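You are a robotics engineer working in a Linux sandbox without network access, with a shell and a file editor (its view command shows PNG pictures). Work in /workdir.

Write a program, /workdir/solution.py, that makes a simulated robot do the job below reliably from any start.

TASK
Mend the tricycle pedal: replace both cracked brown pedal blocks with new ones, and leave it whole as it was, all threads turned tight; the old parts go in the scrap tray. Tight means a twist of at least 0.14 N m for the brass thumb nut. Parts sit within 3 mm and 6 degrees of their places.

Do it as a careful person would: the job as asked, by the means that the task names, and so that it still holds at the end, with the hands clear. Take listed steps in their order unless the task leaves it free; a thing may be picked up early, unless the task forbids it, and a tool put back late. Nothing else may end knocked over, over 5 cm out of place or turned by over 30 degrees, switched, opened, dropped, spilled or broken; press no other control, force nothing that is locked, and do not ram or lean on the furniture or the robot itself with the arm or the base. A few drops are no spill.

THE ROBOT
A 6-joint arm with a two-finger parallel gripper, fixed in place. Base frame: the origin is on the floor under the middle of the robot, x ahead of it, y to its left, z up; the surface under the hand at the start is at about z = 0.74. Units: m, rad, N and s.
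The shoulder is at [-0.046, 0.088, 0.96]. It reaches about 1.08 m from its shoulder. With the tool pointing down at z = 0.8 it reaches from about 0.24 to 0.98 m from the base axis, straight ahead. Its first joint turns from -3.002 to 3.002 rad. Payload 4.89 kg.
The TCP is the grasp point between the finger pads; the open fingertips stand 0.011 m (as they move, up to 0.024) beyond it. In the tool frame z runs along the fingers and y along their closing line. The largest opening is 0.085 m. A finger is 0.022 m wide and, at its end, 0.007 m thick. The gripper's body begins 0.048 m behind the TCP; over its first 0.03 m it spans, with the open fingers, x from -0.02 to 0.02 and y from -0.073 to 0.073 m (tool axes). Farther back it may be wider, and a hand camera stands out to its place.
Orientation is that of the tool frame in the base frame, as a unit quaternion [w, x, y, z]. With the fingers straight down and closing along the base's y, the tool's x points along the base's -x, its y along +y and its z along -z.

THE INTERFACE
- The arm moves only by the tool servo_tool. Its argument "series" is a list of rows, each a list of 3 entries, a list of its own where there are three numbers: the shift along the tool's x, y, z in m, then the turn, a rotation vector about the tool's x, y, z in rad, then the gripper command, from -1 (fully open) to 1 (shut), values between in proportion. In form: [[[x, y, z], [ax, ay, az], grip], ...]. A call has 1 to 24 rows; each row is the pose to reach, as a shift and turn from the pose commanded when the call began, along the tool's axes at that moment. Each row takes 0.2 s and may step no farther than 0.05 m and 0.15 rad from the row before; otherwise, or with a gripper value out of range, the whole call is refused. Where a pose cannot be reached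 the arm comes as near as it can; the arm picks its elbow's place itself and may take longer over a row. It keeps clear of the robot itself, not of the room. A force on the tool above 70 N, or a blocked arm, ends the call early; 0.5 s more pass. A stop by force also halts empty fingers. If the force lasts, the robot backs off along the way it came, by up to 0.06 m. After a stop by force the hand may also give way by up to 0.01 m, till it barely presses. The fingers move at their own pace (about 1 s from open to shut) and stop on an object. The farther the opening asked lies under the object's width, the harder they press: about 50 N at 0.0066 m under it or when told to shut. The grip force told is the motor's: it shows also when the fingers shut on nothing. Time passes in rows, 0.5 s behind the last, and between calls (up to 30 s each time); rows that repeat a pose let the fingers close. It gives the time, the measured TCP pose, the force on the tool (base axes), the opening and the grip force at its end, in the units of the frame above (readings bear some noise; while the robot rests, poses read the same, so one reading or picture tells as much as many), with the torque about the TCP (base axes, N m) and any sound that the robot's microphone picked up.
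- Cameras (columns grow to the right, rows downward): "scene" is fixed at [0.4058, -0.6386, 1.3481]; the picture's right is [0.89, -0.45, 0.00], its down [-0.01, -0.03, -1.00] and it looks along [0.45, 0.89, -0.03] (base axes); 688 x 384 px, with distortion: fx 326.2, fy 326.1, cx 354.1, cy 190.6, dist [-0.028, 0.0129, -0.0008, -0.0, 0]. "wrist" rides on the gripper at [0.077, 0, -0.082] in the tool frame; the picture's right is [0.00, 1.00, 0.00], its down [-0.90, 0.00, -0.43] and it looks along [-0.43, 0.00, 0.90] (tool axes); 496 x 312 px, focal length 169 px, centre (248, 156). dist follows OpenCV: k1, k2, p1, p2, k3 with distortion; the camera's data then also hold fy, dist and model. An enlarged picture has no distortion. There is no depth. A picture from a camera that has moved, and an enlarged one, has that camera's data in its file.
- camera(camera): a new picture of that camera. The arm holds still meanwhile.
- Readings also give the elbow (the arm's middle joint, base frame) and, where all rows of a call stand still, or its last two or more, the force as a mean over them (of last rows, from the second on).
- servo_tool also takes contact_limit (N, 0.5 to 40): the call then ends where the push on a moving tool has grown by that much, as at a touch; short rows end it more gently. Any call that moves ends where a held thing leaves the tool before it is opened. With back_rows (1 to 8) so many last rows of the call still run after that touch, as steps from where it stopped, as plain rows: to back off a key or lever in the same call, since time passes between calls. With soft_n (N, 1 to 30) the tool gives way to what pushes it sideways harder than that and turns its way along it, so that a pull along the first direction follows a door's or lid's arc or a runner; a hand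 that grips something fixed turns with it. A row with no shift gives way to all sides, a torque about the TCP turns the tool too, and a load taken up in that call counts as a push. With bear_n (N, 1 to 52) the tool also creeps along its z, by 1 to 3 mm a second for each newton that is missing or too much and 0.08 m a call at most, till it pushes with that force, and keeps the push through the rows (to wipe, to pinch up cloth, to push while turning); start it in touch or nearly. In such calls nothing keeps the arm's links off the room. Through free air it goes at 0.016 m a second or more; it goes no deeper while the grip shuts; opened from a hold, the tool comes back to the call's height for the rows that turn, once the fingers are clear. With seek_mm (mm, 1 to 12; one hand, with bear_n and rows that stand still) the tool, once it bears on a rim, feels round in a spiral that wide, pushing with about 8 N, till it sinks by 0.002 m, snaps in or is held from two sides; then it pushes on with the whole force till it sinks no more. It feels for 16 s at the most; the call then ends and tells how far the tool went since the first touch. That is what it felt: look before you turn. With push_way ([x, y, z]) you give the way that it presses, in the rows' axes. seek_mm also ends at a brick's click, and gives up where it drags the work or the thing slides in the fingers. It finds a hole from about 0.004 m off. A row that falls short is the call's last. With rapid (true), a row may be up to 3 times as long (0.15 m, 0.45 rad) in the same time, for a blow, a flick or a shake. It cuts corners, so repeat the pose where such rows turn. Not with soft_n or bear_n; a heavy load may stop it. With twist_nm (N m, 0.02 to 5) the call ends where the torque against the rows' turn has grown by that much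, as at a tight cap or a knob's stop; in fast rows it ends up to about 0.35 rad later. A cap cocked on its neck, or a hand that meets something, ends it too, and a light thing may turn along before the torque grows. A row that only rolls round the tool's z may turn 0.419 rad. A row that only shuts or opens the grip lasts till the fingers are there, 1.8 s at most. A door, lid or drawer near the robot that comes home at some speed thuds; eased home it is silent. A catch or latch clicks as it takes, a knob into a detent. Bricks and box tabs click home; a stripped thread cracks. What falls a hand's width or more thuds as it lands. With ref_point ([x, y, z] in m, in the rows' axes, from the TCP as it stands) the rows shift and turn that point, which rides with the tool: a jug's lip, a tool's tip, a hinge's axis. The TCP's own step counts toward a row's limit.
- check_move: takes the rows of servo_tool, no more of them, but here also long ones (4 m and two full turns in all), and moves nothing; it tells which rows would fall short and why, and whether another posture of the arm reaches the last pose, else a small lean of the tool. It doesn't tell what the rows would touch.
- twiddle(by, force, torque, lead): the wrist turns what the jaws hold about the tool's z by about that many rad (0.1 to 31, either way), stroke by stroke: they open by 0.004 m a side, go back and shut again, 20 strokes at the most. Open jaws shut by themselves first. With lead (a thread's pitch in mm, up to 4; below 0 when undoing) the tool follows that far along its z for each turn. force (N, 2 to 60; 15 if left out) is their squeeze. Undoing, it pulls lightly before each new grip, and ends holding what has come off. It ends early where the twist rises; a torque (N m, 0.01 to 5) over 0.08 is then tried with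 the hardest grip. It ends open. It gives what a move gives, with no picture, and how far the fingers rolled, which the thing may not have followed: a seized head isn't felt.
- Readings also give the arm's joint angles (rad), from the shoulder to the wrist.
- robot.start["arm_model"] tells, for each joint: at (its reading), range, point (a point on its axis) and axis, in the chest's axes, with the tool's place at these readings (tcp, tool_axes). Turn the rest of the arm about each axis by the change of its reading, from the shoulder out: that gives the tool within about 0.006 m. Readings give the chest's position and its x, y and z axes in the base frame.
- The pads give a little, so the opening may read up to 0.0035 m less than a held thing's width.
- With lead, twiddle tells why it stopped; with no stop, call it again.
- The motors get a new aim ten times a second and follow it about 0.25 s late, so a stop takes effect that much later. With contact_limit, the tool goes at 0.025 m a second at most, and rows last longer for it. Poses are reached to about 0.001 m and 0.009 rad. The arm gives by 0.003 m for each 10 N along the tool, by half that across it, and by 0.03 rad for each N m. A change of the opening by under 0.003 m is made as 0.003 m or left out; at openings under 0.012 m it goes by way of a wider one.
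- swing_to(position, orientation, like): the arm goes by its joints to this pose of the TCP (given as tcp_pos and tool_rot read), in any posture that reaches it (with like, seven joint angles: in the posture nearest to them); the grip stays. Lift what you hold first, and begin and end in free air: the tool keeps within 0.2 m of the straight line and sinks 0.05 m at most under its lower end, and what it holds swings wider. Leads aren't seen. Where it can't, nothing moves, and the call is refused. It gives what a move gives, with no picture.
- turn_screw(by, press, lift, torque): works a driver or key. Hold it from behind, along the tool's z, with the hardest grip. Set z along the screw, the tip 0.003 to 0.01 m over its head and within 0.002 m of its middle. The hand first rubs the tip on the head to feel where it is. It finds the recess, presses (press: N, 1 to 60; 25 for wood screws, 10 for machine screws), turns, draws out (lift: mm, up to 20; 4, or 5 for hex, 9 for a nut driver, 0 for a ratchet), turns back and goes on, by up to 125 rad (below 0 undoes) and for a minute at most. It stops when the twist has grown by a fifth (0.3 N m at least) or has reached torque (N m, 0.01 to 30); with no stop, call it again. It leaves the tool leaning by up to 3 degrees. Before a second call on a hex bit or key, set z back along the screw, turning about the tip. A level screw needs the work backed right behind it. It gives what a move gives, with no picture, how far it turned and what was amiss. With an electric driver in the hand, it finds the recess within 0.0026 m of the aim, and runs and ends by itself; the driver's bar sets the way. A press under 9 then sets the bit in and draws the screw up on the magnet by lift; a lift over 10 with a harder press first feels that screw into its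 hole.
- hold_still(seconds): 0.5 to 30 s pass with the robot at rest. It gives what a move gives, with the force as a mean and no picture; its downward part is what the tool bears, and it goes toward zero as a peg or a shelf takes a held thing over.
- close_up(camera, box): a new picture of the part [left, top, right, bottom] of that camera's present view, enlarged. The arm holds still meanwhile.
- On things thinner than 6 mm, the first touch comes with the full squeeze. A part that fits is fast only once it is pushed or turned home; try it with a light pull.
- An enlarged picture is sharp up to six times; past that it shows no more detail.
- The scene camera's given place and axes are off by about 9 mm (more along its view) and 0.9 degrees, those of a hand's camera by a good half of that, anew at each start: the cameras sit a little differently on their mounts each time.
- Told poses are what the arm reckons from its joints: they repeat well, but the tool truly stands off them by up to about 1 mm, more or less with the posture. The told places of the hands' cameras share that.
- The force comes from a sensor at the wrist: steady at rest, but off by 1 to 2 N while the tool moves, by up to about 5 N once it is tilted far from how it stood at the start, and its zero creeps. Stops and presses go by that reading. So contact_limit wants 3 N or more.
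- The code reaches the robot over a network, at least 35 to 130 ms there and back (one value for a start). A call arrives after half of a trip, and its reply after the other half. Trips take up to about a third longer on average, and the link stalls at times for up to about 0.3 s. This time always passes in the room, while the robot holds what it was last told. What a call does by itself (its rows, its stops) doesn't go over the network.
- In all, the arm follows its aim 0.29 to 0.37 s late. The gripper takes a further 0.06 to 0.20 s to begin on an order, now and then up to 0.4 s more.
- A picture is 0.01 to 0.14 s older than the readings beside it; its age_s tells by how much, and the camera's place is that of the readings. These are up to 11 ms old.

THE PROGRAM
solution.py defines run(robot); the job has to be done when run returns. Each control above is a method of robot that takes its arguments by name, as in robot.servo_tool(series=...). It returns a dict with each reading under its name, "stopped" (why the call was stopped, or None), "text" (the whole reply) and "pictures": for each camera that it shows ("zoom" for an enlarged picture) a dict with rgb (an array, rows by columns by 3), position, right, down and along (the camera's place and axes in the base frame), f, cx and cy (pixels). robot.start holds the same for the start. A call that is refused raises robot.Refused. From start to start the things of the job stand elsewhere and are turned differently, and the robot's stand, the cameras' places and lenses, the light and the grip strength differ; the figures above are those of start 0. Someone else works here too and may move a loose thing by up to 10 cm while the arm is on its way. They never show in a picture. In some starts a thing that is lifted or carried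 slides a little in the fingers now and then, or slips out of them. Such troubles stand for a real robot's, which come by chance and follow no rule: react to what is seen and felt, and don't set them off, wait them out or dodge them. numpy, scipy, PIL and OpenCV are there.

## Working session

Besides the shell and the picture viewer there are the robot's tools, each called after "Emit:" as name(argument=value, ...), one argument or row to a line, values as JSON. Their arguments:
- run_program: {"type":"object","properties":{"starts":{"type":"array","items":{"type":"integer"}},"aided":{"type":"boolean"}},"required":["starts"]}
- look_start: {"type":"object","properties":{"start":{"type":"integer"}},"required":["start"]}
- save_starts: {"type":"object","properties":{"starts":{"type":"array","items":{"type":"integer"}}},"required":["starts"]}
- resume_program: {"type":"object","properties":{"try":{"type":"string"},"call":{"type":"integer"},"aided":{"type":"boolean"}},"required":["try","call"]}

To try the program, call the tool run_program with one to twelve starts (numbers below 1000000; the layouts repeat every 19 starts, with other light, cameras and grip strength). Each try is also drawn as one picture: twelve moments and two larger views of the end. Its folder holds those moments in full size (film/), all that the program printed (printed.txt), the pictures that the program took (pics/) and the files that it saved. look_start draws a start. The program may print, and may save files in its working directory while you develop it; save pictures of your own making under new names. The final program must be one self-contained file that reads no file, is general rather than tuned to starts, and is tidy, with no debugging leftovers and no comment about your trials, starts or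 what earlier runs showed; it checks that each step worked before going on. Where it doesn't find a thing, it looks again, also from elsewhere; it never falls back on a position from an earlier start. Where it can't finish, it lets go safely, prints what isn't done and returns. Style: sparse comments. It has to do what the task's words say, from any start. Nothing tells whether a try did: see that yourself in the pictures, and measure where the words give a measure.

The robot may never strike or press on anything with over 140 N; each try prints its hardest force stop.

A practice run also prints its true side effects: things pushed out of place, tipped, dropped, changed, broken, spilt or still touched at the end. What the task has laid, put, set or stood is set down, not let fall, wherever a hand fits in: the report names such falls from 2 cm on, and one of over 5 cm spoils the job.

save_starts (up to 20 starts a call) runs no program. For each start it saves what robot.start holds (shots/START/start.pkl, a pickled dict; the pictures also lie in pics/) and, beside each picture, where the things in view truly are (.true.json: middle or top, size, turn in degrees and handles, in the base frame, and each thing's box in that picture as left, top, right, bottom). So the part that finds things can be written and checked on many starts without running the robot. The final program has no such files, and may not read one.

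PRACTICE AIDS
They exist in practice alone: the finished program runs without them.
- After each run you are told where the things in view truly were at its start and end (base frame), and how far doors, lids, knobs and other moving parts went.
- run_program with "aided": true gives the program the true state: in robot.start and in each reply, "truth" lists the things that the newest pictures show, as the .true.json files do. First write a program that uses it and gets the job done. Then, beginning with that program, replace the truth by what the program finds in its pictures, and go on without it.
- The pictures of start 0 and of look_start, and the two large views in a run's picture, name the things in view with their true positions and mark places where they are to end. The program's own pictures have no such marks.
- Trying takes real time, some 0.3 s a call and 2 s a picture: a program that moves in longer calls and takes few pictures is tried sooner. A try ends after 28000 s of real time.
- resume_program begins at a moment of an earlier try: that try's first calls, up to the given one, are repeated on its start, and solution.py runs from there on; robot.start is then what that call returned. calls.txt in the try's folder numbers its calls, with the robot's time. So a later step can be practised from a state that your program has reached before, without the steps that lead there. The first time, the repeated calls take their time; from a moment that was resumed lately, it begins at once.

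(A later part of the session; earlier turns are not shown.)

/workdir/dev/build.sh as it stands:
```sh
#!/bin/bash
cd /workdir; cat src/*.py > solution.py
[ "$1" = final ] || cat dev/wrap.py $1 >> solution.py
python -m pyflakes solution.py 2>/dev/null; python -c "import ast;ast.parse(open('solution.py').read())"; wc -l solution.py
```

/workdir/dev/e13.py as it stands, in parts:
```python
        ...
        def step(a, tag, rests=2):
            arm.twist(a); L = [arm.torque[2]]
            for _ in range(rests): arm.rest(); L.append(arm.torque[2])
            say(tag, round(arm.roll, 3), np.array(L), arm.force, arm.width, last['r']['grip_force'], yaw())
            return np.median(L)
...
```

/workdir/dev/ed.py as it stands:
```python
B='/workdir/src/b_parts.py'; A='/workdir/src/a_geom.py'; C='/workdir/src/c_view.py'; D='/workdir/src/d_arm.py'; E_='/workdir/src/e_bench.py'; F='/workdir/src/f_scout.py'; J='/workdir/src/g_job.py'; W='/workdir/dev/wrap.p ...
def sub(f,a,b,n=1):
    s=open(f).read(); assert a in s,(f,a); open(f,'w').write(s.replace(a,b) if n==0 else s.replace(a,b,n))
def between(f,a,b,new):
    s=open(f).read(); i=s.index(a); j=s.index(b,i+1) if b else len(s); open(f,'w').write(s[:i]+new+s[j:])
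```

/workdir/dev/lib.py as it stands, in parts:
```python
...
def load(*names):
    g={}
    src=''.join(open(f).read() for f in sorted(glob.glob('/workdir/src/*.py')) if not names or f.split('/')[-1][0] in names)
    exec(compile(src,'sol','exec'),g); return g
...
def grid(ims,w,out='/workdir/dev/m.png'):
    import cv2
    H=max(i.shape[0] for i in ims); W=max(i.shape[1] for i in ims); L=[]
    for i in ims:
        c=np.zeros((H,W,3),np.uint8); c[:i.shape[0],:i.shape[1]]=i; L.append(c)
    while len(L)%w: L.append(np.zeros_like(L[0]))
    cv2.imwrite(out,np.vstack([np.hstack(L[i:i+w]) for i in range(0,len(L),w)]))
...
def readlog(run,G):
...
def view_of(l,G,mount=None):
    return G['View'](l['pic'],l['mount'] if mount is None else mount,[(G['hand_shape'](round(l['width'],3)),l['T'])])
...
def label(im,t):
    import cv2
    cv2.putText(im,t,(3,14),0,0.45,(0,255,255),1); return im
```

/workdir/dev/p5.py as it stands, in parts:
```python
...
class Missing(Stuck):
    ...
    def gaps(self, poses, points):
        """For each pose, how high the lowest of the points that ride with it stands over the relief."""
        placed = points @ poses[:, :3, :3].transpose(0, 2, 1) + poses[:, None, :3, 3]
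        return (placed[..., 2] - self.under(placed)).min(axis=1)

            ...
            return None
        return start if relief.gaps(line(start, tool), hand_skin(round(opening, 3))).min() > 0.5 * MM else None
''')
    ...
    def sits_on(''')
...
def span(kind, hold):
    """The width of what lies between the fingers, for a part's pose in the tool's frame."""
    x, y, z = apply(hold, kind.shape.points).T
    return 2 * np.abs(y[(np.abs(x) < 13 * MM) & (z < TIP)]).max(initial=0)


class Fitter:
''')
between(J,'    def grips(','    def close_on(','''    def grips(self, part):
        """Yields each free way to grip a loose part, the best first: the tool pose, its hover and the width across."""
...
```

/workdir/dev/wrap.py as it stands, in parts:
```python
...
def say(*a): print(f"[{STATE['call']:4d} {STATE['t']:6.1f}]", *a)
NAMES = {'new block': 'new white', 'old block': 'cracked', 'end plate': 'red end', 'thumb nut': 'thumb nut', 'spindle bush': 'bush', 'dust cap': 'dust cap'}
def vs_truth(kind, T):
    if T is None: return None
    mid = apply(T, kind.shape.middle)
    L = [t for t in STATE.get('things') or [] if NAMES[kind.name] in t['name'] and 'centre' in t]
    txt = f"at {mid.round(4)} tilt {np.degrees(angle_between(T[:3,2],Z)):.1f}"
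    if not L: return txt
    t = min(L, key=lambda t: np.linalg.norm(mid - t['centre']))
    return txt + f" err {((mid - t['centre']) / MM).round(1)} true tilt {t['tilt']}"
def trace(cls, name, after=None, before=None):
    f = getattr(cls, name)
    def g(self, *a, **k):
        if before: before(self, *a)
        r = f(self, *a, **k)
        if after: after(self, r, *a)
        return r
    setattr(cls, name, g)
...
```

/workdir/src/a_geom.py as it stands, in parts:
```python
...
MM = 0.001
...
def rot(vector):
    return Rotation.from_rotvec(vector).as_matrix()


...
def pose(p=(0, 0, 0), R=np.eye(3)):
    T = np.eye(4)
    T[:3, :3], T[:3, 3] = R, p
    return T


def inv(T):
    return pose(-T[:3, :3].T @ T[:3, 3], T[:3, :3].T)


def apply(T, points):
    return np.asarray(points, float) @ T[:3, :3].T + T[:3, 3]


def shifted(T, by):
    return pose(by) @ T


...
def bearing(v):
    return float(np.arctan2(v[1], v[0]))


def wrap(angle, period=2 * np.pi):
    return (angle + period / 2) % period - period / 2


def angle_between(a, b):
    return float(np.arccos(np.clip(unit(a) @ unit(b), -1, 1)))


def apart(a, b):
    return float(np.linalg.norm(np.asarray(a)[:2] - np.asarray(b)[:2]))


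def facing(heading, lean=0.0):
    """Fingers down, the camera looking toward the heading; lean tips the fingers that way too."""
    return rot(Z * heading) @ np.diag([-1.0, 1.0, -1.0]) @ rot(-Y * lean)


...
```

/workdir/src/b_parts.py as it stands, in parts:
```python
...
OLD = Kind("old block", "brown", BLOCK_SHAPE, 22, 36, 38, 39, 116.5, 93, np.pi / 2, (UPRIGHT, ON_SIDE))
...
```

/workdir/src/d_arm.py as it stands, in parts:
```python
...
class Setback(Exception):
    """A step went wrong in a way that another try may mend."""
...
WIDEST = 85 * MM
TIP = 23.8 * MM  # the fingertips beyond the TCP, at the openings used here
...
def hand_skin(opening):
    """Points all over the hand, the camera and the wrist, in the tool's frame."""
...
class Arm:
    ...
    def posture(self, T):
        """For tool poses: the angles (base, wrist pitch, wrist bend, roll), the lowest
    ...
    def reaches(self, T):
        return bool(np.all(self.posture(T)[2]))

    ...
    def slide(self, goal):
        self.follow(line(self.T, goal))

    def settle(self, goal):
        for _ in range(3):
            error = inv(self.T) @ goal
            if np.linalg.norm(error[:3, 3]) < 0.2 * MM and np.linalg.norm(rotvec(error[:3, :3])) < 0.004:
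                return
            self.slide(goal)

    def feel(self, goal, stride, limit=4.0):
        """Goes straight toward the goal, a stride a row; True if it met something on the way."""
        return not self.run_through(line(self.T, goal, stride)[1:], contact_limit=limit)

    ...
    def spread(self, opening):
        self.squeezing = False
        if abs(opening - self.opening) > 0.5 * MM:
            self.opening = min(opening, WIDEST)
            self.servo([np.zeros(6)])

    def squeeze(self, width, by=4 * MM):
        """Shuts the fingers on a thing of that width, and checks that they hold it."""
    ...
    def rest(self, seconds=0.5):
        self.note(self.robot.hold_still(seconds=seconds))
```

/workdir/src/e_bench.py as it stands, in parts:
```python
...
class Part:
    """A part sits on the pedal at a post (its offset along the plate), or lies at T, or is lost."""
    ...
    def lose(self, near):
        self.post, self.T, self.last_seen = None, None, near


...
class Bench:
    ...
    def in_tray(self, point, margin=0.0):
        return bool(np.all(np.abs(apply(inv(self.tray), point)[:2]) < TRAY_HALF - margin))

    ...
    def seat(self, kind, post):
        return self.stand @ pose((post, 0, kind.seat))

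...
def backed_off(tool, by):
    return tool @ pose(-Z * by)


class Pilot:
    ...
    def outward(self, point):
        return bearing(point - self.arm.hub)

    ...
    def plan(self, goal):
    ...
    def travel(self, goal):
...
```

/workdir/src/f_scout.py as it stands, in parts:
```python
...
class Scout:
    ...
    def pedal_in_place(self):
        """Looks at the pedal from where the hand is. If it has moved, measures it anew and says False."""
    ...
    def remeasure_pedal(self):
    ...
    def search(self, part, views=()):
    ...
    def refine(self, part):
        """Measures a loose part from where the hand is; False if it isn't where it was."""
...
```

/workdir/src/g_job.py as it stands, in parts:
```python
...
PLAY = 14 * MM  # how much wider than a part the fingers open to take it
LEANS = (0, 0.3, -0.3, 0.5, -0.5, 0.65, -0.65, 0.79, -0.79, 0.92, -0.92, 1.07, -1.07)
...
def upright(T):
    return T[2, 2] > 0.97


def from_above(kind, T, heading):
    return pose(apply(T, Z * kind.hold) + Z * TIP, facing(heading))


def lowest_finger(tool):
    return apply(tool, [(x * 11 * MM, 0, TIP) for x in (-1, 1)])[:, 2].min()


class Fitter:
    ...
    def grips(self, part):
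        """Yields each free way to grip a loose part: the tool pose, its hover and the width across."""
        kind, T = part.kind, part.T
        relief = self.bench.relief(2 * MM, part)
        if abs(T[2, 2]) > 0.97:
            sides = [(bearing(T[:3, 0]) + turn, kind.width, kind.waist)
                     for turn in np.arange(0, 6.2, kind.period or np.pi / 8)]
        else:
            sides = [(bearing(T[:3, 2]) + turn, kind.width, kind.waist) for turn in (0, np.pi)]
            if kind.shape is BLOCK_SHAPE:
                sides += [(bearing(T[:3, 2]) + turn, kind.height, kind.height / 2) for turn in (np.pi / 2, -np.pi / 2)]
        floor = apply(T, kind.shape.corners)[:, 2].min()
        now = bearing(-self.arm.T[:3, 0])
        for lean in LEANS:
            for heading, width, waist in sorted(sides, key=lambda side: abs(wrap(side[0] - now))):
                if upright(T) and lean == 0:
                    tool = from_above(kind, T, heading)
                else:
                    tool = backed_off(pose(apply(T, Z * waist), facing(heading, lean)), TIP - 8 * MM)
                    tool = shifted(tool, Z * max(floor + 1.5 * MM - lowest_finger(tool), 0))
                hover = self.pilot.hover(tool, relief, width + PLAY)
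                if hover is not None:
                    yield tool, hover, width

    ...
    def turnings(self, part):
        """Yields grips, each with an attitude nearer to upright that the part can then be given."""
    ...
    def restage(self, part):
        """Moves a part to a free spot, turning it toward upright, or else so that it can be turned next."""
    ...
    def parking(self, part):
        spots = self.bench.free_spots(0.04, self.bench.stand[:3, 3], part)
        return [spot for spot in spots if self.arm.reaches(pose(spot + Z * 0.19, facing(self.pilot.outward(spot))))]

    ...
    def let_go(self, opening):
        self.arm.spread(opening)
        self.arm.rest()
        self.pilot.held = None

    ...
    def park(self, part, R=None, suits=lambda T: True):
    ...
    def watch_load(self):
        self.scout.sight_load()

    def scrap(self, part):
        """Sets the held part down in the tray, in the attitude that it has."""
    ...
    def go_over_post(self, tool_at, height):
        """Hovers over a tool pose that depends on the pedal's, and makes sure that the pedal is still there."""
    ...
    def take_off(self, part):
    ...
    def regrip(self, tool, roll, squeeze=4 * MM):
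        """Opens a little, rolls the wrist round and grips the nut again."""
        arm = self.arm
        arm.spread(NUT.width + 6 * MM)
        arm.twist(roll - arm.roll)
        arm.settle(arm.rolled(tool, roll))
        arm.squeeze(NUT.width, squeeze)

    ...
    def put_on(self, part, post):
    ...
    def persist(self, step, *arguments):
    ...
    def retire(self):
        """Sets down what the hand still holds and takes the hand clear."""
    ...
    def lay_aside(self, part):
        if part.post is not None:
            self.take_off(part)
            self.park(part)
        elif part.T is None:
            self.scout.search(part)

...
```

```bash
cd /workdir/dev && python - <<'E'
s=open('p5.py').read()
s=s[:s.index("between(J,'    def grips(")]
s+=r'''
sub(J,"""def square_sides(""","""def from_aside(kind, T, heading, lean, waist):
    tool = backed_off(pose(apply(T, Z * waist), facing(heading, lean)), TIP - 8 * MM)
    floor = apply(T, kind.shape.corners)[:, 2].min()
    return shifted(tool, Z * max(floor + 1.5 * MM - lowest_finger(tool), 0))


def square_sides(""")
between(J,'    def grips(','    def turnings(',"""    def grips(self, part, skews=(0,)):
        \"\"\"Yields each free way to grip a loose part, the best first: the tool pose, its hover and the width across.\"\"\"
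        kind, T = part.kind, part.T
        relief, now = self.bench.relief(2 * MM, part), bearing(-self.arm.T[:3, 0])
        sides = sorted(square_sides(kind, T), key=lambda side: abs(wrap(side[0] - now)))
        for skew, lean in itertools.product(skews, LEANS):
            tools = [from_above(kind, T, heading + skew) if upright(T) and lean == 0
                     else from_aside(kind, T, heading + skew, lean, waist) for heading, waist in sides]
            for tool in sorted(tools, key=lambda tool: round(span(kind, inv(tool) @ T), 2)):
                width = span(kind, inv(tool) @ T)
                hover = self.pilot.hover(tool, relief, min(width + PLAY, WIDEST))
                if hover is not None and 10 * MM < width < WIDEST - 10 * MM:
                    yield tool, hover, width

    def close_on(self, part, T, tool, width):
        \"\"\"Goes in from the hover and grips the part, which is at T.\"\"\"
        arm, kind = self.arm, part.kind
        if not arm.feel(tool, 4 * MM, 5):
            arm.settle(tool)
        part.T, part.last_seen = None, apply(T, kind.shape.middle)
        if arm.T[2, 3] > tool[2, 3] + 2.5 * MM:
            raise Setback("the fingers met something on the way in")
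        grip = inv(arm.T) @ T
        grip[1, 3] = (inv(tool) @ T)[1, 3]
        arm.squeeze(min(width, kind.width) - PINCH, max(width, kind.width))
        self.pilot.held, self.pilot.grip = part, grip

    def pick(self, part, tool, hover, width):
        \"\"\"Takes a loose part up; False if a last look shows that it has moved.\"\"\"
        self.arm.spread(width + PLAY)
        self.pilot.travel(hover)
        before = part.T
        if not self.scout.refine(part):
            return False
        change = part.T @ inv(before)
        if apart(apply(change, tool[:3, 3]), tool[:3, 3]) > 5 * MM:
            return False
        self.arm.slide(change @ hover)
        self.close_on(part, part.T, change @ tool, width)
        self.arm.slide(shifted(self.arm.T, Z * 0.012))
        return True

    def fetch(self, part):
        \"\"\"Ends with a loose part held upright from above, after setting it up and nearer where need be.\"\"\"
        for _ in range(10):
            if part.T is None:
                self.scout.search(part)
            grip = next(self.grips(part), None)
            if grip and upright(part.T) and grip[0][2, 2] < -0.999:
                if self.pick(part, *grip):
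                    return
            else:
                self.restage(part)
        raise Setback(f"no good hold on the {part.kind.name}")

""")
between(J,'    def turnings(','    def restage(',"""    def turnings(self, part):
        \"\"\"Grips, each with an attitude nearer to upright that the part can then be given.\"\"\"
        tilt = angle_between(part.T[:3, 2], Z)
        left = 0 if upright(part.T) else TOPPLING if part.kind is PLATE else 0 if tilt < 2.2 else tilt - np.pi / 2
        options = []
        for grip in self.grips(part):
            tool = grip[0]
            for axis in (tool[:3, 1], -tool[:3, 1], tool[:3, 0], -tool[:3, 0]):
                R = rot((tilt - left) * axis)
                steepness = min(-tool[2, 2], -(R @ tool[:3, 2])[2])
                if abs(angle_between(R @ part.T[:3, 2], Z) - left) < 0.05 and steepness > 0.45:
                    options.append((steepness, grip, R @ part.T[:3, :3]))
                    break
        return [option[1:] for option in sorted(options, key=lambda option: -option[0])]

""")
sub(J,"""        for grip in self.grips(part):
            berths =""","""        for grip in self.grips(part, SKEWS):
            berths =""")
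sub(J,"STROKE =","PINCH = 4 * MM  # how far under a part's width the fingers are told to go\nTOPPLING = 1.3  # let go at this tilt, the plate settles flat with its hub up\nSTROKE =")
sub(J,"""        arm.slide(hover)
        return True
""","""        arm.slide(hover)
        self.scout.refine(part)
        return True
""")
sub(J,"            self.watch_load()\n","",0)
sub(J,"        self.watch_load()\n","",0)
between(J,"    def watch_load(","    def scrap(","")
between(J,"    def go_over_post(","    def take_off(","""    def go_over_post(self, post, tool_at, height):
        \"\"\"Hovers over a tool pose that depends on the pedal's, and makes sure that the pedal is still there.\"\"\"
        self.pilot.travel(shifted(tool_at(), Z * height))
        if not self.scout.pedal_in_place(post):
            self.scout.remeasure_pedal()
            self.pilot.travel(shifted(tool_at(), Z * height))
        return shifted(tool_at(), 0 * Z)

""".replace("shifted(tool_at(), 0 * Z)","tool_at()"))
sub(J,"self.go_over_post(lambda","self.go_over_post(post, lambda")
sub(J,"self.go_over_post(aim","self.go_over_post(post, aim")
sub(J,"def regrip(self, tool, roll, squeeze=4 * MM):","def regrip(self, tool, roll, opening=NUT.width - PINCH):")
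sub(J,"arm.squeeze(NUT.width, squeeze)","arm.squeeze(opening, NUT.width)")
sub(J,"self.regrip(tool, -1.0, NUT.width)","self.regrip(tool, -1.0, 0.0)")
sub(J,"return min(tools, key=lambda tool: abs(wrap(bearing(-tool[:3, 0]) - heading)))",
      "return min(tools, key=lambda tool: (not arm.reaches(tool), abs(wrap(bearing(-tool[:3, 0]) - heading))))")
between(J,"    def lay_aside(",None,"""    def lay_aside(self, part):
        if part.post is not None:
            self.take_off(part)
            self.park(part)
        if part.T is None:
            with contextlib.suppress(Missing):  # it is sought again when its turn comes
                self.scout.search(part)

    def discard(self, part):
        if part.post is not None:
            self.take_off(part)
            self.scrap(part)
        if part.T is None:
            with contextlib.suppress(Missing):  # it is sought again at the end
                self.see_scrapped(part)

    def see_scrapped(self, part):
        for _ in range(5):
            self.scout.check_on(part)
            if self.bench.in_tray(apply(part.T, part.kind.shape.middle), 8 * MM):
                return
            grip = next(self.grips(part, SKEWS), None)
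            if grip and self.pick(part, *grip):
                self.scrap(part)
        raise Setback("an old block won't stay in the scrap tray")

    def refit(self, kind, post):
        \"\"\"Fits a part of that kind: one that is badly on the post, or is lost, or else the nearest.\"\"\"
        spares = [part for part in self.bench.parts if part.kind is kind and part.post in (None, post)]
        spares = spares or [part for part in self.bench.parts if part.kind is kind]
        part = min(spares, key=lambda p: (p.post is None, 0 if p.T is None else apart(p.T[:3, 3], self.arm.hub)))
        if part.post is None:
            self.fetch(part)
        else:
            self.take_off(part)
        self.put_on(part, post)
        if not self.scout.sits_on(part, post) or part.proud > 2.5 * MM:
            raise Setback(f"the {kind.name} isn't in its seat")


def run(robot):
    fitter = Fitter(robot)
    cap, bush, plate = Part(CAP, 0.0), Part(BUSH, 0.0), Part(PLATE, 0.0)
    nuts, old = [Part(NUT, post) for post in POSTS], [Part(OLD, post) for post in POSTS]
    fitter.bench.parts = [*old, Part(NEW), Part(NEW), plate, *nuts, bush, cap]
    steps = [("find the pedal, the tray and the new blocks", fitter.get_bearings)]
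    steps += [(f"take the {part.kind.name} off", fitter.lay_aside, part) for part in (cap, bush, *nuts, plate)]
    steps += [("put an old block in the scrap tray", fitter.discard, part) for part in old]
    steps += [(f"fit the {kind.name}", fitter.refit, kind, post)
              for kind in (NEW, PLATE, NUT, BUSH, CAP) for post in (POSTS if kind in (NEW, NUT) else (0.0,))]
    steps += [("see that an old block is in the scrap tray", fitter.see_scrapped, part) for part in old]
    try:
        while steps:
            fitter.persist(*steps[0][1:])
            steps.pop(0)
        print("The pedal is mended.")
    except Stuck as trouble:
        print(f"Stopped: {trouble}. Not done: {'; '.join(step[0] for step in steps)}.")
    fitter.retire()
""".replace("        spares = spares or [part for part in self.bench.parts if part.kind is kind]\n",""))
between(W,"def load_txt","trace(Scout, 'sits_on'","")
sub(W,"say('sits_on', part.kind.name, post, r, part.proud, round(STATE['shows'], 2)))","say('sits_on', part.kind.name, post, r, round(part.proud * 1000, 1), round(max(STATE['all'][-12:]), 2), vs_truth(part.kind, s.bench.seat(part.kind, post))))")
sub(W,"STATE.update(shows=r))","(STATE.update(shows=r), STATE.setdefault('all', []).append(r)))\ntrace(Scout, 'sits_on', before=lambda *a: STATE.update(all=[]))")
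sub(W,"[-12:]","")
sub(W,"say('==', n, part.kind.name))","say('==', n, getattr(part, 'kind', part).name))")
sub(W,"('lay_aside', 'discard', 'refit', 'restage')","('lay_aside', 'discard', 'refit', 'restage', 'see_scrapped')")
sub(W,"_run = run","""trace(Fitter, 'pick', before=lambda s, part, tool, hover, width: say('pick', part.kind.name, 'tool z', tool[:3, 2].round(2), 'y', tool[:3, 1].round(2), 'width', round(width * 1000)))
trace(Fitter, 'set_down', lambda s, r, part, T, tool, hover: say('set_down', r, 'tool z', tool[:3, 2].round(2), vs_truth(part.kind, T)))
trace(Fitter, 'regrip', lambda s, *a: STATE.update(strokes=STATE.get('strokes', 0) + 1))
trace(Fitter, 'screw_on', lambda s, *a: say('strokes', STATE['strokes']), before=lambda *a: STATE.update(strokes=0))
_run = run""")
'''
open('p5.py','w').write(s)
E
python p5.py && ./build.sh && cat > t19.py <<'E'
from lib import *
import time
G=load(); globals().update(G)
class R: pass
r=R(); r.start=pickle.load(open('/workdir/shots/10/start.pkl','rb'))
f=Fitter(r)
L=readlog('023_start10',G); b=L[-1]['bench']; b.seen,b.cluttered=L[-1]['cells']
f.bench=f.pilot.bench=b
f.arm.T=L[-1]['T']
new=[p for p in b.parts if p.kind is NEW]
for p in new[::-1]:
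    t=time.time()
    print(len(f.turnings(p)),time.time()-t)
    for g in f.grips(p,SKEWS): print('  ',g[0][:3,2].round(2),round(g[2]*1000),f.arm.posture(g[0])[0].round(2))
    p.T=None
E
python t19.py | head -40
```

```text
1797 solution.py
1 0.07512092590332031
   [ 0.4   0.27 -0.88] 22 [ 0.64 -0.5   1.59  0.04]
   [ 0.29  0.38 -0.88] 25 [ 0.6  -0.48  1.42 -0.29]
   [ 0.29  0.38 -0.88] 25 [ 0.6  -0.48  1.42  2.85]
   [ 0.46  0.13 -0.88] 25 [ 0.69 -0.46  1.77  0.37]
   [ 0.46  0.13 -0.88] 25 [ 0.69 -0.46  1.77 -2.77]
   [ 0.58  0.16 -0.8 ] 25 [ 0.7  -0.6   1.83  0.36]
   [ 0.58  0.16 -0.8 ] 25 [ 0.7  -0.6   1.83 -2.79]
   [ 0.68  0.19 -0.7 ] 25 [ 0.72 -0.74  1.88  0.33]
   [ 0.68  0.19 -0.7 ] 25 [ 0.72 -0.74  1.88 -2.81]
   [ 0.77  0.21 -0.61] 25 [ 0.73 -0.87  1.93  0.29]
   [ 0.77  0.21 -0.61] 25 [ 0.73 -0.87  1.93 -2.85]
   [ 0.85  0.23 -0.48] 25 [ 0.74 -1.02  1.98 -2.9 ]
   [ 0.15  0.46 -0.88] 27 [ 0.56 -0.4   1.26 -0.64]
   [ 0.15  0.46 -0.88] 27 [ 0.56 -0.4   1.26  2.51]
   [ 0.04  0.6  -0.8 ] 27 [ 0.51 -0.39  1.04 -0.9 ]
   [ 0.04  0.6  -0.8 ] 27 [ 0.51 -0.39  1.04  2.25]
   [ 0.71 -0.04 -0.7 ] 27 [ 0.77 -0.6   2.13  0.66]
   [ 0.71 -0.04 -0.7 ] 27 [ 0.77 -0.6   2.13 -2.48]
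   [ 0.79 -0.05 -0.61] 27 [ 0.79 -0.71  2.21  0.61]
   [ 0.79 -0.05 -0.61] 27 [ 0.79 -0.71  2.21 -2.53]
0 0.015594720840454102
```

```bash
cd /workdir/dev && cat > p6.py <<'E'
from ed import *
between(J,"def from_aside(","def square_sides(",'''def from_aside(kind, T, heading, lean, waist, relief):
    """A grip at that place along the part's z, raised as far as the hand needs to clear what is under it."""
    tool = backed_off(pose(apply(T, Z * waist), facing(heading, lean)), TIP - 8 * MM)
    skin = hand_skin(opening_for(span(kind, inv(tool) @ T)))
    spare = apply(T, kind.shape.corners)[:, 2].max() - 9 * MM - lowest_finger(tool)
    return shifted(tool, Z * max(min(1.5 * MM - relief.gaps(tool[None], skin)[0], spare), 0))


def opening_for(width):
    return round(min(width + PLAY, WIDEST), 3)


''')
sub(J,"from_aside(kind, T, heading + skew, lean, waist) for","from_aside(kind, T, heading + skew, lean, waist, relief) for")
sub(J,"self.pilot.hover(tool, relief, min(width + PLAY, WIDEST))","self.pilot.hover(tool, relief, opening_for(width))")
sub(J,"self.pilot.hover(tool, relief, width + PLAY)","self.pilot.hover(tool, relief, opening_for(width))")
sub(J,"self.arm.spread(width + PLAY)","self.arm.spread(opening_for(width))")
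sub(E_,"hand_skin(round(opening, 3))).min() > 0.5","hand_skin(opening)).min() > 0.5")
E
python p6.py && ./build.sh && python t19.py | tail -8
```

```text
1803 solution.py
   [ 0.79 -0.05 -0.61] 27 [ 0.79 -0.71  2.21 -2.53]
   [ 0.88 -0.05 -0.48] 27 [ 0.81 -0.87  2.31  0.52]
0 0.022794723510742188
   [ 0.64  0.3  -0.7 ] 67 [ 0.79 -0.76  1.82  0.25]
   [ 0.64  0.3  -0.7 ] 67 [ 0.79 -0.76  1.82 -2.89]
   [ 0.72  0.34 -0.61] 67 [ 0.8  -0.89  1.86 -2.92]
   [ 0.43  0.42 -0.8 ] 63 [ 0.72 -0.65  1.54 -0.04]
   [ 0.51  0.49 -0.7 ] 63 [ 0.72 -0.79  1.54 -0.03]
```

```bash
cd /workdir/dev && sed -i "s/> 1700/> 2600/" wrap.py && cat > e14.py <<'E'

def _run(robot):
    f = Fitter(robot); arm, b = f.arm, f.bench
    rng = np.random.default_rng(int(np.asarray(robot.start['pictures']['wrist']['rgb']).sum()) % 100000)
    cap, bush, plate = Part(CAP, 0.0), Part(BUSH, 0.0), Part(PLATE, 0.0)
    nuts, old = [Part(NUT, post) for post in POSTS], [Part(OLD, post) for post in POSTS]
    b.parts = [*old, Part(NEW), Part(NEW), plate, *nuts, bush, cap]
    f.persist(f.get_bearings)
    def drop(part, lean, h):
        spot = f.parking(part)[rng.integers(3, 25)]
        out = f.pilot.outward(spot)
        for turn in rng.permutation([2.0, -2.0, 2.6, -2.6, 1.3, -1.3]):
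            T = pose(spot + Z * (h + 0.03), facing(out + turn, -lean))
            if arm.reaches(T) and f.pilot.hover(T, b.relief(0.01), 0.04) is not None and f.pilot.plan(shifted(T, Z * 0.05)):
                f.pilot.travel(shifted(T, Z * 0.05)); arm.slide(T); break
        else: say('no drop pose'); return f.park(part)
        say('DROP', part.kind.name, lean, h)
        f.let_go(0.05); arm.rest(2); part.lose(arm.T[:3, 3]); arm.slide(backed_off(arm.T, 0.04))
    def hold(part):
        if part.post is not None: f.take_off(part)
        else: f.fetch(part)
    for part in (cap, bush, nuts[0]):
        try:
            for lean, h in ((1.05, 0.03), (0.3, 0.15), (0.7, 0.09)):
                f.persist(hold, part); drop(part, lean, h)
            f.persist(hold, part); f.park(part)
        except Stuck as e:
            print('STUCK', part.kind.name, e); say('truth', [(t['name'], t['centre'], t['tilt']) for t in STATE.get('things') or [] if NAMES[part.kind.name] in t['name']])
    f.retire()
E
./build.sh dev/e14.py
```

```text
1832 solution.py
```

Emit:
run_program(
  starts=[4,7,12],
  aided=true,
)

```text
start 4: the program ran to its end; ended at 3587 s after 2597 calls; force stops 0; side effects: pedal nut is still touched; picture: runs/024_start4/film.png
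truly, at the start (base frame, m): new white pedal block middle [0.69, 0.582, 0.781], turned 125.0 degrees; new white pedal block middle [0.639, 0.477, 0.781], turned -11.0 degrees; red end plate middle [0.615, 0.35, 0.858], turned -90.0 degrees; nylon spindle bush middle [0.615, 0.35, 0.863], turned -90.0 degrees; brass thumb nut middle [0.615, 0.382, 0.865], turned -90.0 degrees; brass thumb nut middle [0.615, 0.318, 0.865], turned -90.0 degrees; black dust cap middle [0.615, 0.35, 0.88], turned -90.0 degrees; cracked brown pedal block middle [0.615, 0.382, 0.82], turned -90.0 degrees; cracked brown pedal block middle [0.615, 0.318, 0.82], turned -90.0 degrees; scrap tray top [0.69, 0.145, 0.753], turned -90.0 degrees; pedal stand middle [0.615, 0.35, 0.815], turned -90.0 degrees; scrap tray middle [0.69, 0.145, 0.763], turned -90.0 degrees; pedal board middle [0.68, 0.35, 0.749], turned -90.0 degrees
truly, at the end (base frame, m): new white pedal block middle [0.69, 0.582, 0.781], turned 125.0 degrees; new white pedal block middle [0.639, 0.479, 0.781], turned -19.0 degrees; red end plate middle [0.615, 0.35, 0.858], turned -90.0 degrees; nylon spindle bush middle [0.694, 0.427, 0.757], turned 174.0 degrees; brass thumb nut middle [0.619, 0.209, 0.943], turned 18.0 degrees; brass thumb nut middle [0.615, 0.318, 0.865], turned -90.0 degrees; black dust cap middle [0.707, 0.353, 0.76], turned 24.0 degrees; cracked brown pedal block middle [0.615, 0.382, 0.82], turned -90.0 degrees; cracked brown pedal block middle [0.615, 0.318, 0.82], turned -90.0 degrees; scrap tray top [0.69, 0.145, 0.753], turned -90.0 degrees; scrap tray middle [0.69, 0.145, 0.763], turned -90.0 degrees; pedal stand middle [0.615, 0.35, 0.815], turned -90.0 degrees; pedal board middle [0.68,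 0.35, 0.749], turned -90.0 degrees; pedal leaflet middle [0.948, 0.423, 0.873], turned -89.0 degrees
again: no good hold on the dust cap
Trying again: no good hold on the dust cap
Trying again: no good hold on the dust cap
Trying again: no good hold on the dust cap
Trying again: no good hold on the dust cap
Trying again: nothing between the fingers
Trying again: no good hold on the dust cap
Trying again: no good hold on the dust cap
Trying again: no good hold on the dust cap
Trying again: nothing between the fingers
STUCK dust cap too many setbacks
Trying again: the fingers met something on the way in
Trying again: the fingers met something on the way in
Trying again: the fingers met something on the way in
STUCK thumb nut no room to set the thumb nut down
[2597 3586.5] cpu 154 pictures 386

start 7: the program ran to its end; ended at 3572 s after 2601 calls; force stops 0; side effects: none; picture: runs/024_start7/film.png
truly, at the start (base frame, m): new white pedal block middle [0.175, 0.868, 0.781], turned -179.0 degrees; new white pedal block middle [0.123, 0.727, 0.781], turned 173.0 degrees; red end plate middle [0.293, 0.647, 0.858], turned -45.0 degrees; nylon spindle bush middle [0.293, 0.647, 0.863], turned -45.0 degrees; brass thumb nut middle [0.271, 0.67, 0.865], turned -45.0 degrees; brass thumb nut middle [0.316, 0.624, 0.865], turned -45.0 degrees; black dust cap middle [0.293, 0.647, 0.88], turned -45.0 degrees; cracked brown pedal block middle [0.271, 0.67, 0.82], turned -45.0 degrees; cracked brown pedal block middle [0.316, 0.624, 0.82], turned -45.0 degrees; scrap tray top [0.491, 0.555, 0.753], turned -45.0 degrees
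truly, at the end (base frame, m): new white pedal block middle [0.175, 0.868, 0.781], turned -179.0 degrees; new white pedal block middle [0.123, 0.727, 0.781], turned 173.0 degrees; red end plate middle [0.294, 0.647, 0.858], turned -45.0 degrees; nylon spindle bush middle [0.245, 0.727, 0.76], turned -67.0 degrees; brass thumb nut middle [0.271, 0.67, 0.865], turned -45.0 degrees; brass thumb nut middle [0.316, 0.624, 0.865], turned -45.0 degrees; black dust cap middle [0.349, 0.727, 0.76], turned 55.0 degrees; cracked brown pedal block middle [0.271, 0.67, 0.82], turned -45.0 degrees; cracked brown pedal block middle [0.316, 0.624, 0.82], turned -45.0 degrees; scrap tray top [0.492, 0.555, 0.753], turned -45.0 degrees; pedal stand middle [0.294, 0.647, 0.815], turned -45.0 degrees; pedal board middle [0.339, 0.693, 0.749], turned -45.0 degrees; pedal leaflet middle [0.523, 0.877, 0.873], turned -45.0 degrees; scrap tray middle [0.492, 0.555, 0.763], turned -45.0 degrees
 line 592, in follow
    if not self.run_through(rows + [poses[-1]]):
           ~~~~~~~~~~~~~~~~^^^^^^^^^^^^^^^^^^^^
  File "solution.py", line 579, in run_through
    self.servo([np.r_[T[:3, 3], rotvec(T[:3, :3])] for T in steps], **options)
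    ~~~~~~~~~~^^^^^^^^^^^^^^^^^^^^^^^^^^^^^^^^^^^^^^^^^^^^^^^^^^^^^^^^^^^^^^^^
  File "solution.py", line 573, in servo
    self.note(self.robot.servo_tool(series=series, **options))
              ~~~~~~~~~~~~~~~~~~~~~^^^^^^^^^^^^^^^^^^^^^^^^^^
  File "solution.py", line 1731, in call
    if STATE['call'] > 2600: raise KeyError('dev limit')
                             ^^^^^^^^^^^^^^^^^^^^^^^^^^^
KeyError: 'dev limit'
[2601 3569.7] cpu 194 pictures 359

start 12: the program ran to its end; ended at 3625 s after 2601 calls; force stops 1, the hardest at 80 N; side effects: none; picture: runs/024_start12/film.png
truly, at the start (base frame, m): new white pedal block middle [0.13, 0.725, 0.781], turned -108.0 degrees; new white pedal block middle [0.088, 0.877, 0.781], turned 32.0 degrees; red end plate middle [0.223, 0.647, 0.858], turned -45.0 degrees; nylon spindle bush middle [0.223, 0.647, 0.863], turned -45.0 degrees; brass thumb nut middle [0.2, 0.67, 0.865], turned -45.0 degrees; brass thumb nut middle [0.245, 0.624, 0.865], turned -45.0 degrees; black dust cap middle [0.223, 0.647, 0.88], turned -45.0 degrees; cracked brown pedal block middle [0.2, 0.67, 0.82], turned -45.0 degrees; cracked brown pedal block middle [0.245, 0.624, 0.82], turned -45.0 degrees; scrap tray top [0.421, 0.555, 0.753], turned -45.0 degrees; pedal stand middle [0.223, 0.647, 0.815], turned -45.0 degrees; scrap tray middle [0.421, 0.555, 0.763], turned -45.0 degrees; pedal board middle [0.269, 0.693, 0.749], turned -45.0 degrees
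truly, at the end (base frame, m): new white pedal block middle [0.13, 0.726, 0.781], turned -108.0 degrees; new white pedal block middle [0.088, 0.877, 0.781], turned 32.0 degrees; red end plate middle [0.223, 0.647, 0.858], turned -45.0 degrees; nylon spindle bush middle [0.287, 0.563, 0.757], turned -76.0 degrees; brass thumb nut middle [0.227, 0.755, 0.759], turned -132.0 degrees; brass thumb nut middle [0.245, 0.625, 0.865], turned -45.0 degrees; black dust cap middle [0.288, 0.712, 0.76], turned 112.0 degrees; cracked brown pedal block middle [0.2, 0.67, 0.82], turned -45.0 degrees; cracked brown pedal block middle [0.245, 0.625, 0.82], turned -45.0 degrees; scrap tray top [0.421, 0.555, 0.753], turned -45.0 degrees; pedal stand middle [0.223, 0.647, 0.815], turned -45.0 degrees; pedal board middle [0.269, 0.693, 0.749], turned -45.0 degrees; pedal leaflet middle [0.462, 0.877, 0.873], turned -45.0 degrees; scrap tray middle [0.421, 0.555, 0.763], turned -45.0 degrees
run(Proxy(robot))
    ~~~~^^^^^^^^^^^^^^
  File "solution.py", line 1828, in _run
    f.persist(hold, part); drop(part, lean, h)
                           ~~~~^^^^^^^^^^^^^^^
  File "solution.py", line 1821, in drop
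    f.let_go(0.05); arm.rest(2); part.lose(arm.T[:3, 3]); arm.slide(backed_off(arm.T, 0.04))
                    ~~~~~~~~^^^
  File "solution.py", line 632, in rest
    self.note(self.robot.hold_still(seconds=seconds))
              ~~~~~~~~~~~~~~~~~~~~~^^^^^^^^^^^^^^^^^
  File "solution.py", line 1731, in call
    if STATE['call'] > 2600: raise KeyError('dev limit')
                             ^^^^^^^^^^^^^^^^^^^^^^^^^^^
KeyError: 'dev limit'
[2601 3621.9] cpu 139 pictures 360
```

```bash
cd /workdir/runs && f() { grep -v -E "feel|^\[.*(pedal|calib|board|see_tray)" $1/trace.txt | sed -E 's/ +/ /g; s/dust |spindle |thumb //' | cut -c1-140; }; f 024_start4 | sed -n 4,62p
```

```text
[ 65 116.8] . servo_tool stopped: None heard: pop [0.6151 0.3501 0.9112] [-0.1 -0.2 -0.2] 0.0221
[ 70 128.4] DROP cap 1.05 0.03
[ 84 152.4] identify cap [0.701 0.819 0.757] False None 0.45
[ 90 162.8] identify cap [0.67 0.823 0.757] False None 0.38
[ 96 174.8] identify cap [0.713 0.279 0.757] True at [0.7085 0.2778 0.7607] tilt 62.1 err [-0.5 -1.2 3.7] true tilt 180 0.78
[ 96 174.8] == restage cap
[ 96 174.8] pick cap tool z [ 0.26 0.41 -0.88] y [-0.85 0.53 0. ] width 21
[ 100 180.9] refine cap True at [0.7074 0.2763 0.7607] tilt 62.1 err [-1.6 -2.7 3.7] true tilt 180 0.64
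[ 119 208.6] refine cap True at [0.7079 0.35 0.757 ] tilt 0.0 err [-0.1 0. -3. ] true tilt 114 0.46
[ 119 208.6] set_down True tool z [-0.26 -0.49 -0.83] at [0.7083 0.351 0.757 ] tilt 0.0 err [ 0.3 1. -3. ] true tilt 114
[ 119 208.6] pick cap tool z [ 0. 0. -1.] y [-0.92 0.39 0. ] width 22
[ 123 213.1] refine cap True at [0.7096 0.3545 0.757 ] tilt 0.0 err [ 1.6 4.5 -3. ] true tilt 114 0.44
[ 136 234.3] DROP cap 0.3 0.15
[ 137 235.7] . servo_tool stopped: None heard: thud [0.709 0.2761 0.9292] [-0.4 0.3 1.5] 0.0496
[ 148 254.3] identify cap [0.703 0.818 0.757] False None 0.39
[ 154 266.4] identify cap [0.707 0.282 0.757] True at [0.7074 0.28 0.7597] tilt 90.0 err [ 1.4 -2. -0.3] true tilt 90 0.6
[ 154 266.4] == restage cap
[ 154 266.4] pick cap tool z [ 0. 0. -1.] y [-0.47 0.88 0. ] width 16
[ 157 271.4] refine cap True at [0.7065 0.2819 0.7597] tilt 90.0 err [ 0.5 -0.1 -0.3] true tilt 90 0.54
[ 179 306.5] refine cap True at [0.7096 0.3497 0.7597] tilt 90.0 err [ 3.6 -2.3 -0.3] true tilt 90 0.51
[ 179 306.5] set_down True tool z [ 0. 0. -1.] at [0.7083 0.351 0.7597] tilt 90.0 err [ 2.3 -1. -0.3] true tilt 90
[ 179 306.5] == restage cap
[ 179 306.5] pick cap tool z [ 0. 0. -1.] y [-0.68 -0.73 0. ] width 16
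[ 182 309.6] refine cap True at [0.7092 0.3501 0.7597] tilt 90.0 err [ 3.2 -1.9 -0.3] true tilt 90 0.53
[ 202 336.4] refine cap True at [0.7067 0.353 0.7597] tilt 90.0 err [ 3.7 -3. -0.3] true tilt 90 0.55
[ 202 336.4] set_down True tool z [ 0. 0. -1.] at [0.7083 0.351 0.7597] tilt 90.0 err [ 5.3 -5. -0.3] true tilt 90
[ 202 336.4] == restage cap
[ 202 336.4] pick cap tool z [ 0. 0. -1.] y [-0.69 -0.72 0. ] width 16
[ 205 339.4] refine cap True at [0.7071 0.353 0.7597] tilt 90.0 err [ 4.1 -3. -0.3] true tilt 90 0.55
[ 225 366.0] refine cap True at [0.7077 0.3512 0.7597] tilt 90.0 err [ 3.7 -2.8 -0.3] true tilt 90 0.52
[ 225 366.0] set_down True tool z [ 0. 0. -1.] at [0.7083 0.351 0.7597] tilt 90.0 err [ 4.3 -3. -0.3] true tilt 90
[ 225 366.0] == restage cap
[ 225 366.0] pick cap tool z [ 0. 0. -1.] y [-0.69 -0.72 0. ] width 16
[ 228 369.1] refine cap True at [0.7069 0.3514 0.7597] tilt 90.0 err [ 2.9 -2.6 -0.3] true tilt 90 0.51
[ 248 395.7] refine cap True at [0.7084 0.3509 0.7597] tilt 90.0 err [ 2.4 -1.1 -0.3] true tilt 90 0.52
[ 248 395.7] set_down True tool z [ 0. 0. -1.] at [0.7083 0.351 0.7597] tilt 90.0 err [ 2.3 -1. -0.3] true tilt 90
[ 248 395.7] == restage cap
[ 248 395.7] pick cap tool z [ 0. 0. -1.] y [-0.76 -0.66 0. ] width 16
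[ 251 398.7] refine cap True at [0.7083 0.351 0.7597] tilt 90.0 err [ 2.3 -1. -0.3] true tilt 90 0.49
[ 271 426.1] refine cap True at [0.7085 0.3508 0.7597] tilt 90.0 err [ 3.5 -1.2 -0.3] true tilt 90 0.54
[ 271 426.1] set_down True tool z [ 0. 0. -1.] at [0.7083 0.351 0.7597] tilt 90.0 err [ 3.3 -1. -0.3] true tilt 90
[ 271 426.1] == restage cap
[ 271 426.1] pick cap tool z [ 0. 0. -1.] y [-0.53 -0.85 0. ] width 16
[ 274 429.1] refine cap True at [0.7087 0.3508 0.7597] tilt 90.0 err [ 3.7 -1.2 -0.3] true tilt 90 0.56
[ 294 455.7] refine cap True at [0.7091 0.3507 0.7597] tilt 90.0 err [ 3.1 -1.3 -0.3] true tilt 90 0.51
[ 294 455.7] set_down True tool z [ 0. -0.01 -1. ] at [0.7083 0.351 0.7597] tilt 90.0 err [ 2.3 -1. -0.3] true tilt 90
[ 294 455.7] == restage cap
[ 294 455.7] pick cap tool z [ 0. 0. -1.] y [-0.59 -0.8 0. ] width 16
[ 297 458.8] refine cap True at [0.7092 0.3506 0.7597] tilt 90.0 err [ 3.2 -1.4 -0.3] true tilt 90 0.52
[ 317 485.6] refine cap True at [0.7085 0.3499 0.7597] tilt 90.0 err [ 3.5 -2.1 -0.3] true tilt 90 0.54
[ 317 485.6] set_down True tool z [-0.01 -0. -1. ] at [0.7083 0.351 0.7597] tilt 90.0 err [ 3.3 -1. -0.3] true tilt 90
[ 317 485.6] == restage cap
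[ 317 485.6] pick cap tool z [ 0. 0. -1.] y [-0.65 -0.76 0. ] width 16
[ 320 488.7] refine cap True at [0.7084 0.3499 0.7597] tilt 90.0 err [ 3.4 -2.1 -0.3] true tilt 90 0.57
[ 340 514.9] refine cap True at [0.7083 0.3515 0.7597] tilt 90.0 err [ 3.3 -1.5 -0.3] true tilt 90 0.55
[ 340 514.9] set_down True tool z [-0. 0.01 -1. ] at [0.7083 0.351 0.7597] tilt 90.0 err [ 3.3 -2. -0.3] true tilt 90
[ 340 514.9] == restage cap
[ 340 514.9] pick cap tool z [ 0. 0. -1.] y [-0.67 -0.74 0. ] width 16
[ 343 517.3] refine cap True at [0.7084 0.3513 0.7597] tilt 90.0 err [ 3.4 -1.7 -0.3] true tilt 90 0.49
```

```bash
cd /workdir/runs && f() { grep -E "DROP|identify.*True|pick|set_down|Trying|STUCK|force" $1/trace.txt | sed -E 's/ +/ /g; s/dust |spindle |thumb //; s/^\[ ?([0-9]+) [0-9.]+\]/\1/; s/at \[[^]]*\] //; s/ y \[[^]]*\]//' | cut -c1-120 | awk '{k=$2 $3 $NF; if (k!=p2) print; p2=p1; p1=k}'; }; f 024_start4 | sed -n '/DROP bush/,$p' | head -50; echo; f 024_start12 | head -70
```

```text
2132 DROP bush 0.3 0.15
2143 identify bush [0.732 0.401 0.757] True tilt 180.0 err [-0.9 0.6 0.4] true tilt 180 0.66
2143 pick bush tool z [-0.05 0.71 -0.7 ] width 22
2168 set_down True tool z [-0.3 0.63 -0.71] tilt 90.0 err [2.3 1. 0.1] true tilt 90
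2206 identify bush [0.709 0.309 0.757] True tilt 90.0 err [0.1 0.2 0.1] true tilt 90 0.86
2219 identify bush [0.709 0.309 0.757] True tilt 90.0 err [0.1 0.3 0.1] true tilt 90 0.83
2255 set_down True tool z [ 0.45 0.54 -0.71] tilt 0.0 err [-0.8 0.1 0.4] true tilt 0
2273 DROP bush 0.7 0.09
2287 identify bush [0.594 0.481 0.757] True tilt 23.0 err [2. 1.8 0.8] true tilt 0 0.77
2287 pick bush tool z [ 0. 0. -1.] width 27
Trying again: the fingers met something on the way in
2308 identify bush [0.593 0.48 0.757] True tilt 24.2 err [1.9 1.8 1.1] true tilt 0 0.77
2308 pick bush tool z [ 0. 0. -1.] width 27
Trying again: the fingers met something on the way in
2327 identify bush [0.593 0.481 0.757] True tilt 23.5 err [1.8 1.8 1.5] true tilt 0 0.8
2327 pick bush tool z [ 0. 0. -1.] width 27
Trying again: the fingers met something on the way in
2347 identify bush [0.593 0.48 0.757] True tilt 22.8 err [2.2 1.4 1.2] true tilt 0 0.79
2347 pick bush tool z [ 0.25 0.16 -0.96] width 22
2368 set_down False tool z [-0.02 -0.1 -1. ] tilt 0.0 err [ -0.8 2.1 -70.6] true tilt 23
2379 set_down True tool z [-0.02 -0.1 -1. ] tilt 0.0 err [0.4 7. 0.4] true tilt 0
2379 pick bush tool z [ 0. 0. -1.] width 22
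2489 DROP nut 1.05 0.03
2502 identify nut [0.735 0.337 0.758] True tilt 90.0 err [-0.4 0.4 -0.8] true tilt 90 0.66
2502 pick nut tool z [ 0. 0. -1.] width 20
STUCK nut no room to set the thumb nut down

45 identify new block [0.087 0.894 0.76 ] True tilt 0.0 err [-1.3 -0.3 0. ] true tilt 0 0.84
51 identify new block [0.133 0.729 0.76 ] True tilt 0.0 err [-0.7 0.3 0. ] true tilt 0 0.83
72 DROP cap 1.05 0.03
85 identify cap [0.204 0.772 0.757] True tilt 180.0 err [-0.7 -0.3 0.1] true tilt 180 0.72
85 pick cap tool z [-0.67 0.24 -0.7 ] width 22
111 set_down True tool z [-0.51 0.48 -0.71] tilt 90.0 err [ 12.1 -11.7 2.8] true tilt 180
124 identify cap [0.274 0.725 0.757] True tilt 63.5 err [ 0.3 -1.5 3.8] true tilt 180 0.79
124 pick cap tool z [ 0. 0. -1.] width 21
147 set_down True tool z [ 0. -0.01 -1. ] tilt 63.5 err [ 0.1 -0.7 5.2] true tilt 180
165 identify cap [0.286 0.714 0.757] True tilt 61.2 err [-0.5 -1.3 4.1] true tilt 180 0.77
188 set_down True tool z [ 0. -0.01 -1. ] tilt 61.2 err [ 0.1 -1.7 5.3] true tilt 180
Trying again: nothing between the fingers
314 identify cap [0.288 0.716 0.757] True tilt 60.3 err [-0.1 -2. 3.8] true tilt 180 0.78
314 pick cap tool z [ 0. 0. -1.] width 21
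338 set_down True tool z [-0. -0. -1.] tilt 60.3 err [-0.9 -1.7 5.4] true tilt 180
Trying again: nothing between the fingers
475 identify cap [0.292 0.72 0.757] True tilt 64.1 err [ 0.2 -1.5 4.4] true tilt 180 0.79
475 pick cap tool z [ 0. 0. -1.] width 21
Trying again: nothing between the fingers
509 identify cap [0.344 0.691 0.757] True tilt 180.0 err [-1. -0. 0.1] true tilt 180 0.72
509 pick cap tool z [ 0.52 -0.48 -0.7 ] width 22
532 set_down True tool z [-0.52 0.48 -0.71] tilt 90.0 err [ 1.1 1.3 -0.2] true tilt 90
556 pick cap tool z [ 0. 0. -1.] width 21
623 pick cap tool z [ 0. 0. -1.] width 22
669 pick cap tool z [ 0. 0. -1.] width 21
Trying again: no good hold on the cap
740 pick cap tool z [ 0. 0. -1.] width 21
763 set_down True tool z [-0. 0. -1.] tilt 90.0 err [-1.9 -1.7 -0.2] true tilt 90
786 pick cap tool z [ 0. 0. -1.] width 22
809 pick cap tool z [ 0. 0. -1.] width 21
883 pick cap tool z [ 0. 0. -1.] width 22
929 pick cap tool z [ 0. 0. -1.] width 21
952 pick cap tool z [ 0. 0. -1.] width 22
Trying again: no good hold on the cap
978 pick cap tool z [ 0. 0. -1.] width 22
1001 set_down True tool z [ 0.01 -0. -1. ] tilt 90.0 err [-0.9 -0.7 -0.2] true tilt 90
1047 pick cap tool z [ 0. 0. -1.] width 21
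1070 pick cap tool z [ 0. 0. -1.] width 22
1116 pick cap tool z [ 0. 0. -1.] width 21
1162 pick cap tool z [ 0. 0. -1.] width 22
1185 pick cap tool z [ 0. 0. -1.] width 21
Trying again: no good hold on the cap
1211 pick cap tool z [ 0. 0. -1.] width 21
1234 set_down True tool z [-0.01 0. -1. ] tilt 90.0 err [-1.9 1.3 -0.2] true tilt 90
1234 pick cap tool z [ 0. 0. -1.] width 22
1257 pick cap tool z [ 0. 0. -1.] width 21
1280 pick cap tool z [ 0. 0. -1.] width 22
1303 pick cap tool z [ 0. 0. -1.] width 21
1326 pick cap tool z [ 0. 0. -1.] width 22
1418 pick cap tool z [ 0. 0. -1.] width 21
Trying again: no good hold on the cap
1444 pick cap tool z [ 0. 0. -1.] width 22
1467 set_down True tool z [ 0. -0. -1.] tilt 90.0 err [-1.9 1.3 -0.2] true tilt 90
1490 pick cap tool z [ 0. 0. -1.] width 21
1513 pick cap tool z [ 0. 0. -1.] width 22
1536 pick cap tool z [ 0. 0. -1.] width 21
1558 pick cap tool z [ 0. 0. -1.] width 22
Trying again: no good hold on the cap
1676 pick cap tool z [ 0. 0. -1.] width 21
1699 set_down True tool z [ 0. -0. -1.] tilt 90.0 err [-0.9 -1.7 -0.2] true tilt 90
1699 pick cap tool z [ 0. 0. -1.] width 22
1722 pick cap tool z [ 0. 0. -1.] width 21
1791 pick cap tool z [ 0. 0. -1.] width 22
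1814 pick cap tool z [ 0. 0. -1.] width 21
Trying again: no good hold on the cap
1909 pick cap tool z [ 0. 0. -1.] width 21
1932 set_down True tool z [ 0. -0. -1.] tilt 90.0 err [-1.9 0.3 -0.2] true tilt 90
2001 pick cap tool z [ 0. 0. -1.] width 22
2024 pick cap tool z [ 0. 0. -1.] width 21
2070 pick cap tool z [ 0. 0. -1.] width 22
```

```bash
cd /workdir/runs && grep -B3 -A3 -E "force|stopped in" 024_start12/trace.txt | grep -v feel | grep -E "stopped" | cut -c1-200 | grep -v "push on\|touch" | head; grep -n "80\.\|79\.\|7[0-9]\.[0-9]\]" 024_start12/trace.txt | grep stopped | head -3 | cut -c1-220; cd ../dev; cat > t20.py <<'E'
from lib import *
G=load(); globals().update(G)
ims=[]
for run,calls in [a.split('=') for a in sys.argv[1:]]:
    L=readlog(run,G)
    for c in calls.split(','):
        lo,hi=map(int,c.split(':'))
        for l in L:
            if lo<=l['call']<=hi and l['who'][-1] in('identify','refine'):
                v=view_of(l,G); im=np.asarray(l['pic']['rgb'])[:,:,::-1]
                ims.append(label(cv2.convertScaleAbs(im[40:272,110:386],alpha=1.4),f"{run[4:]} {l['call']}"))
grid(ims[:20],5)
E
python t20.py 024_start4=90:123,150:157,2140:2146,2280:2287,2496:2502 024_start12=80:85,120:124
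```

```text
[ 463  699.0]   . servo_tool stopped: stopped in row 1: the held thing left the tool; the commande heard: None [0.2935 0.7118 0.7882] [ 1.6 -0.5  0.3] 0.0176
[2292 3146.2]   . servo_tool stopped: stopped in row 16: the held thing left the tool; the command heard: None [0.3076 0.5648 0.7939] [-0.2  0.9  1. ] 0.0168
[2489 3437.2]   . servo_tool stopped: stopped in row 3: the force on the tool passed its limit at  heard: None [0.2424 0.6694 0.8905] [ 5.2 -0.2  0.8] 0.0512
```

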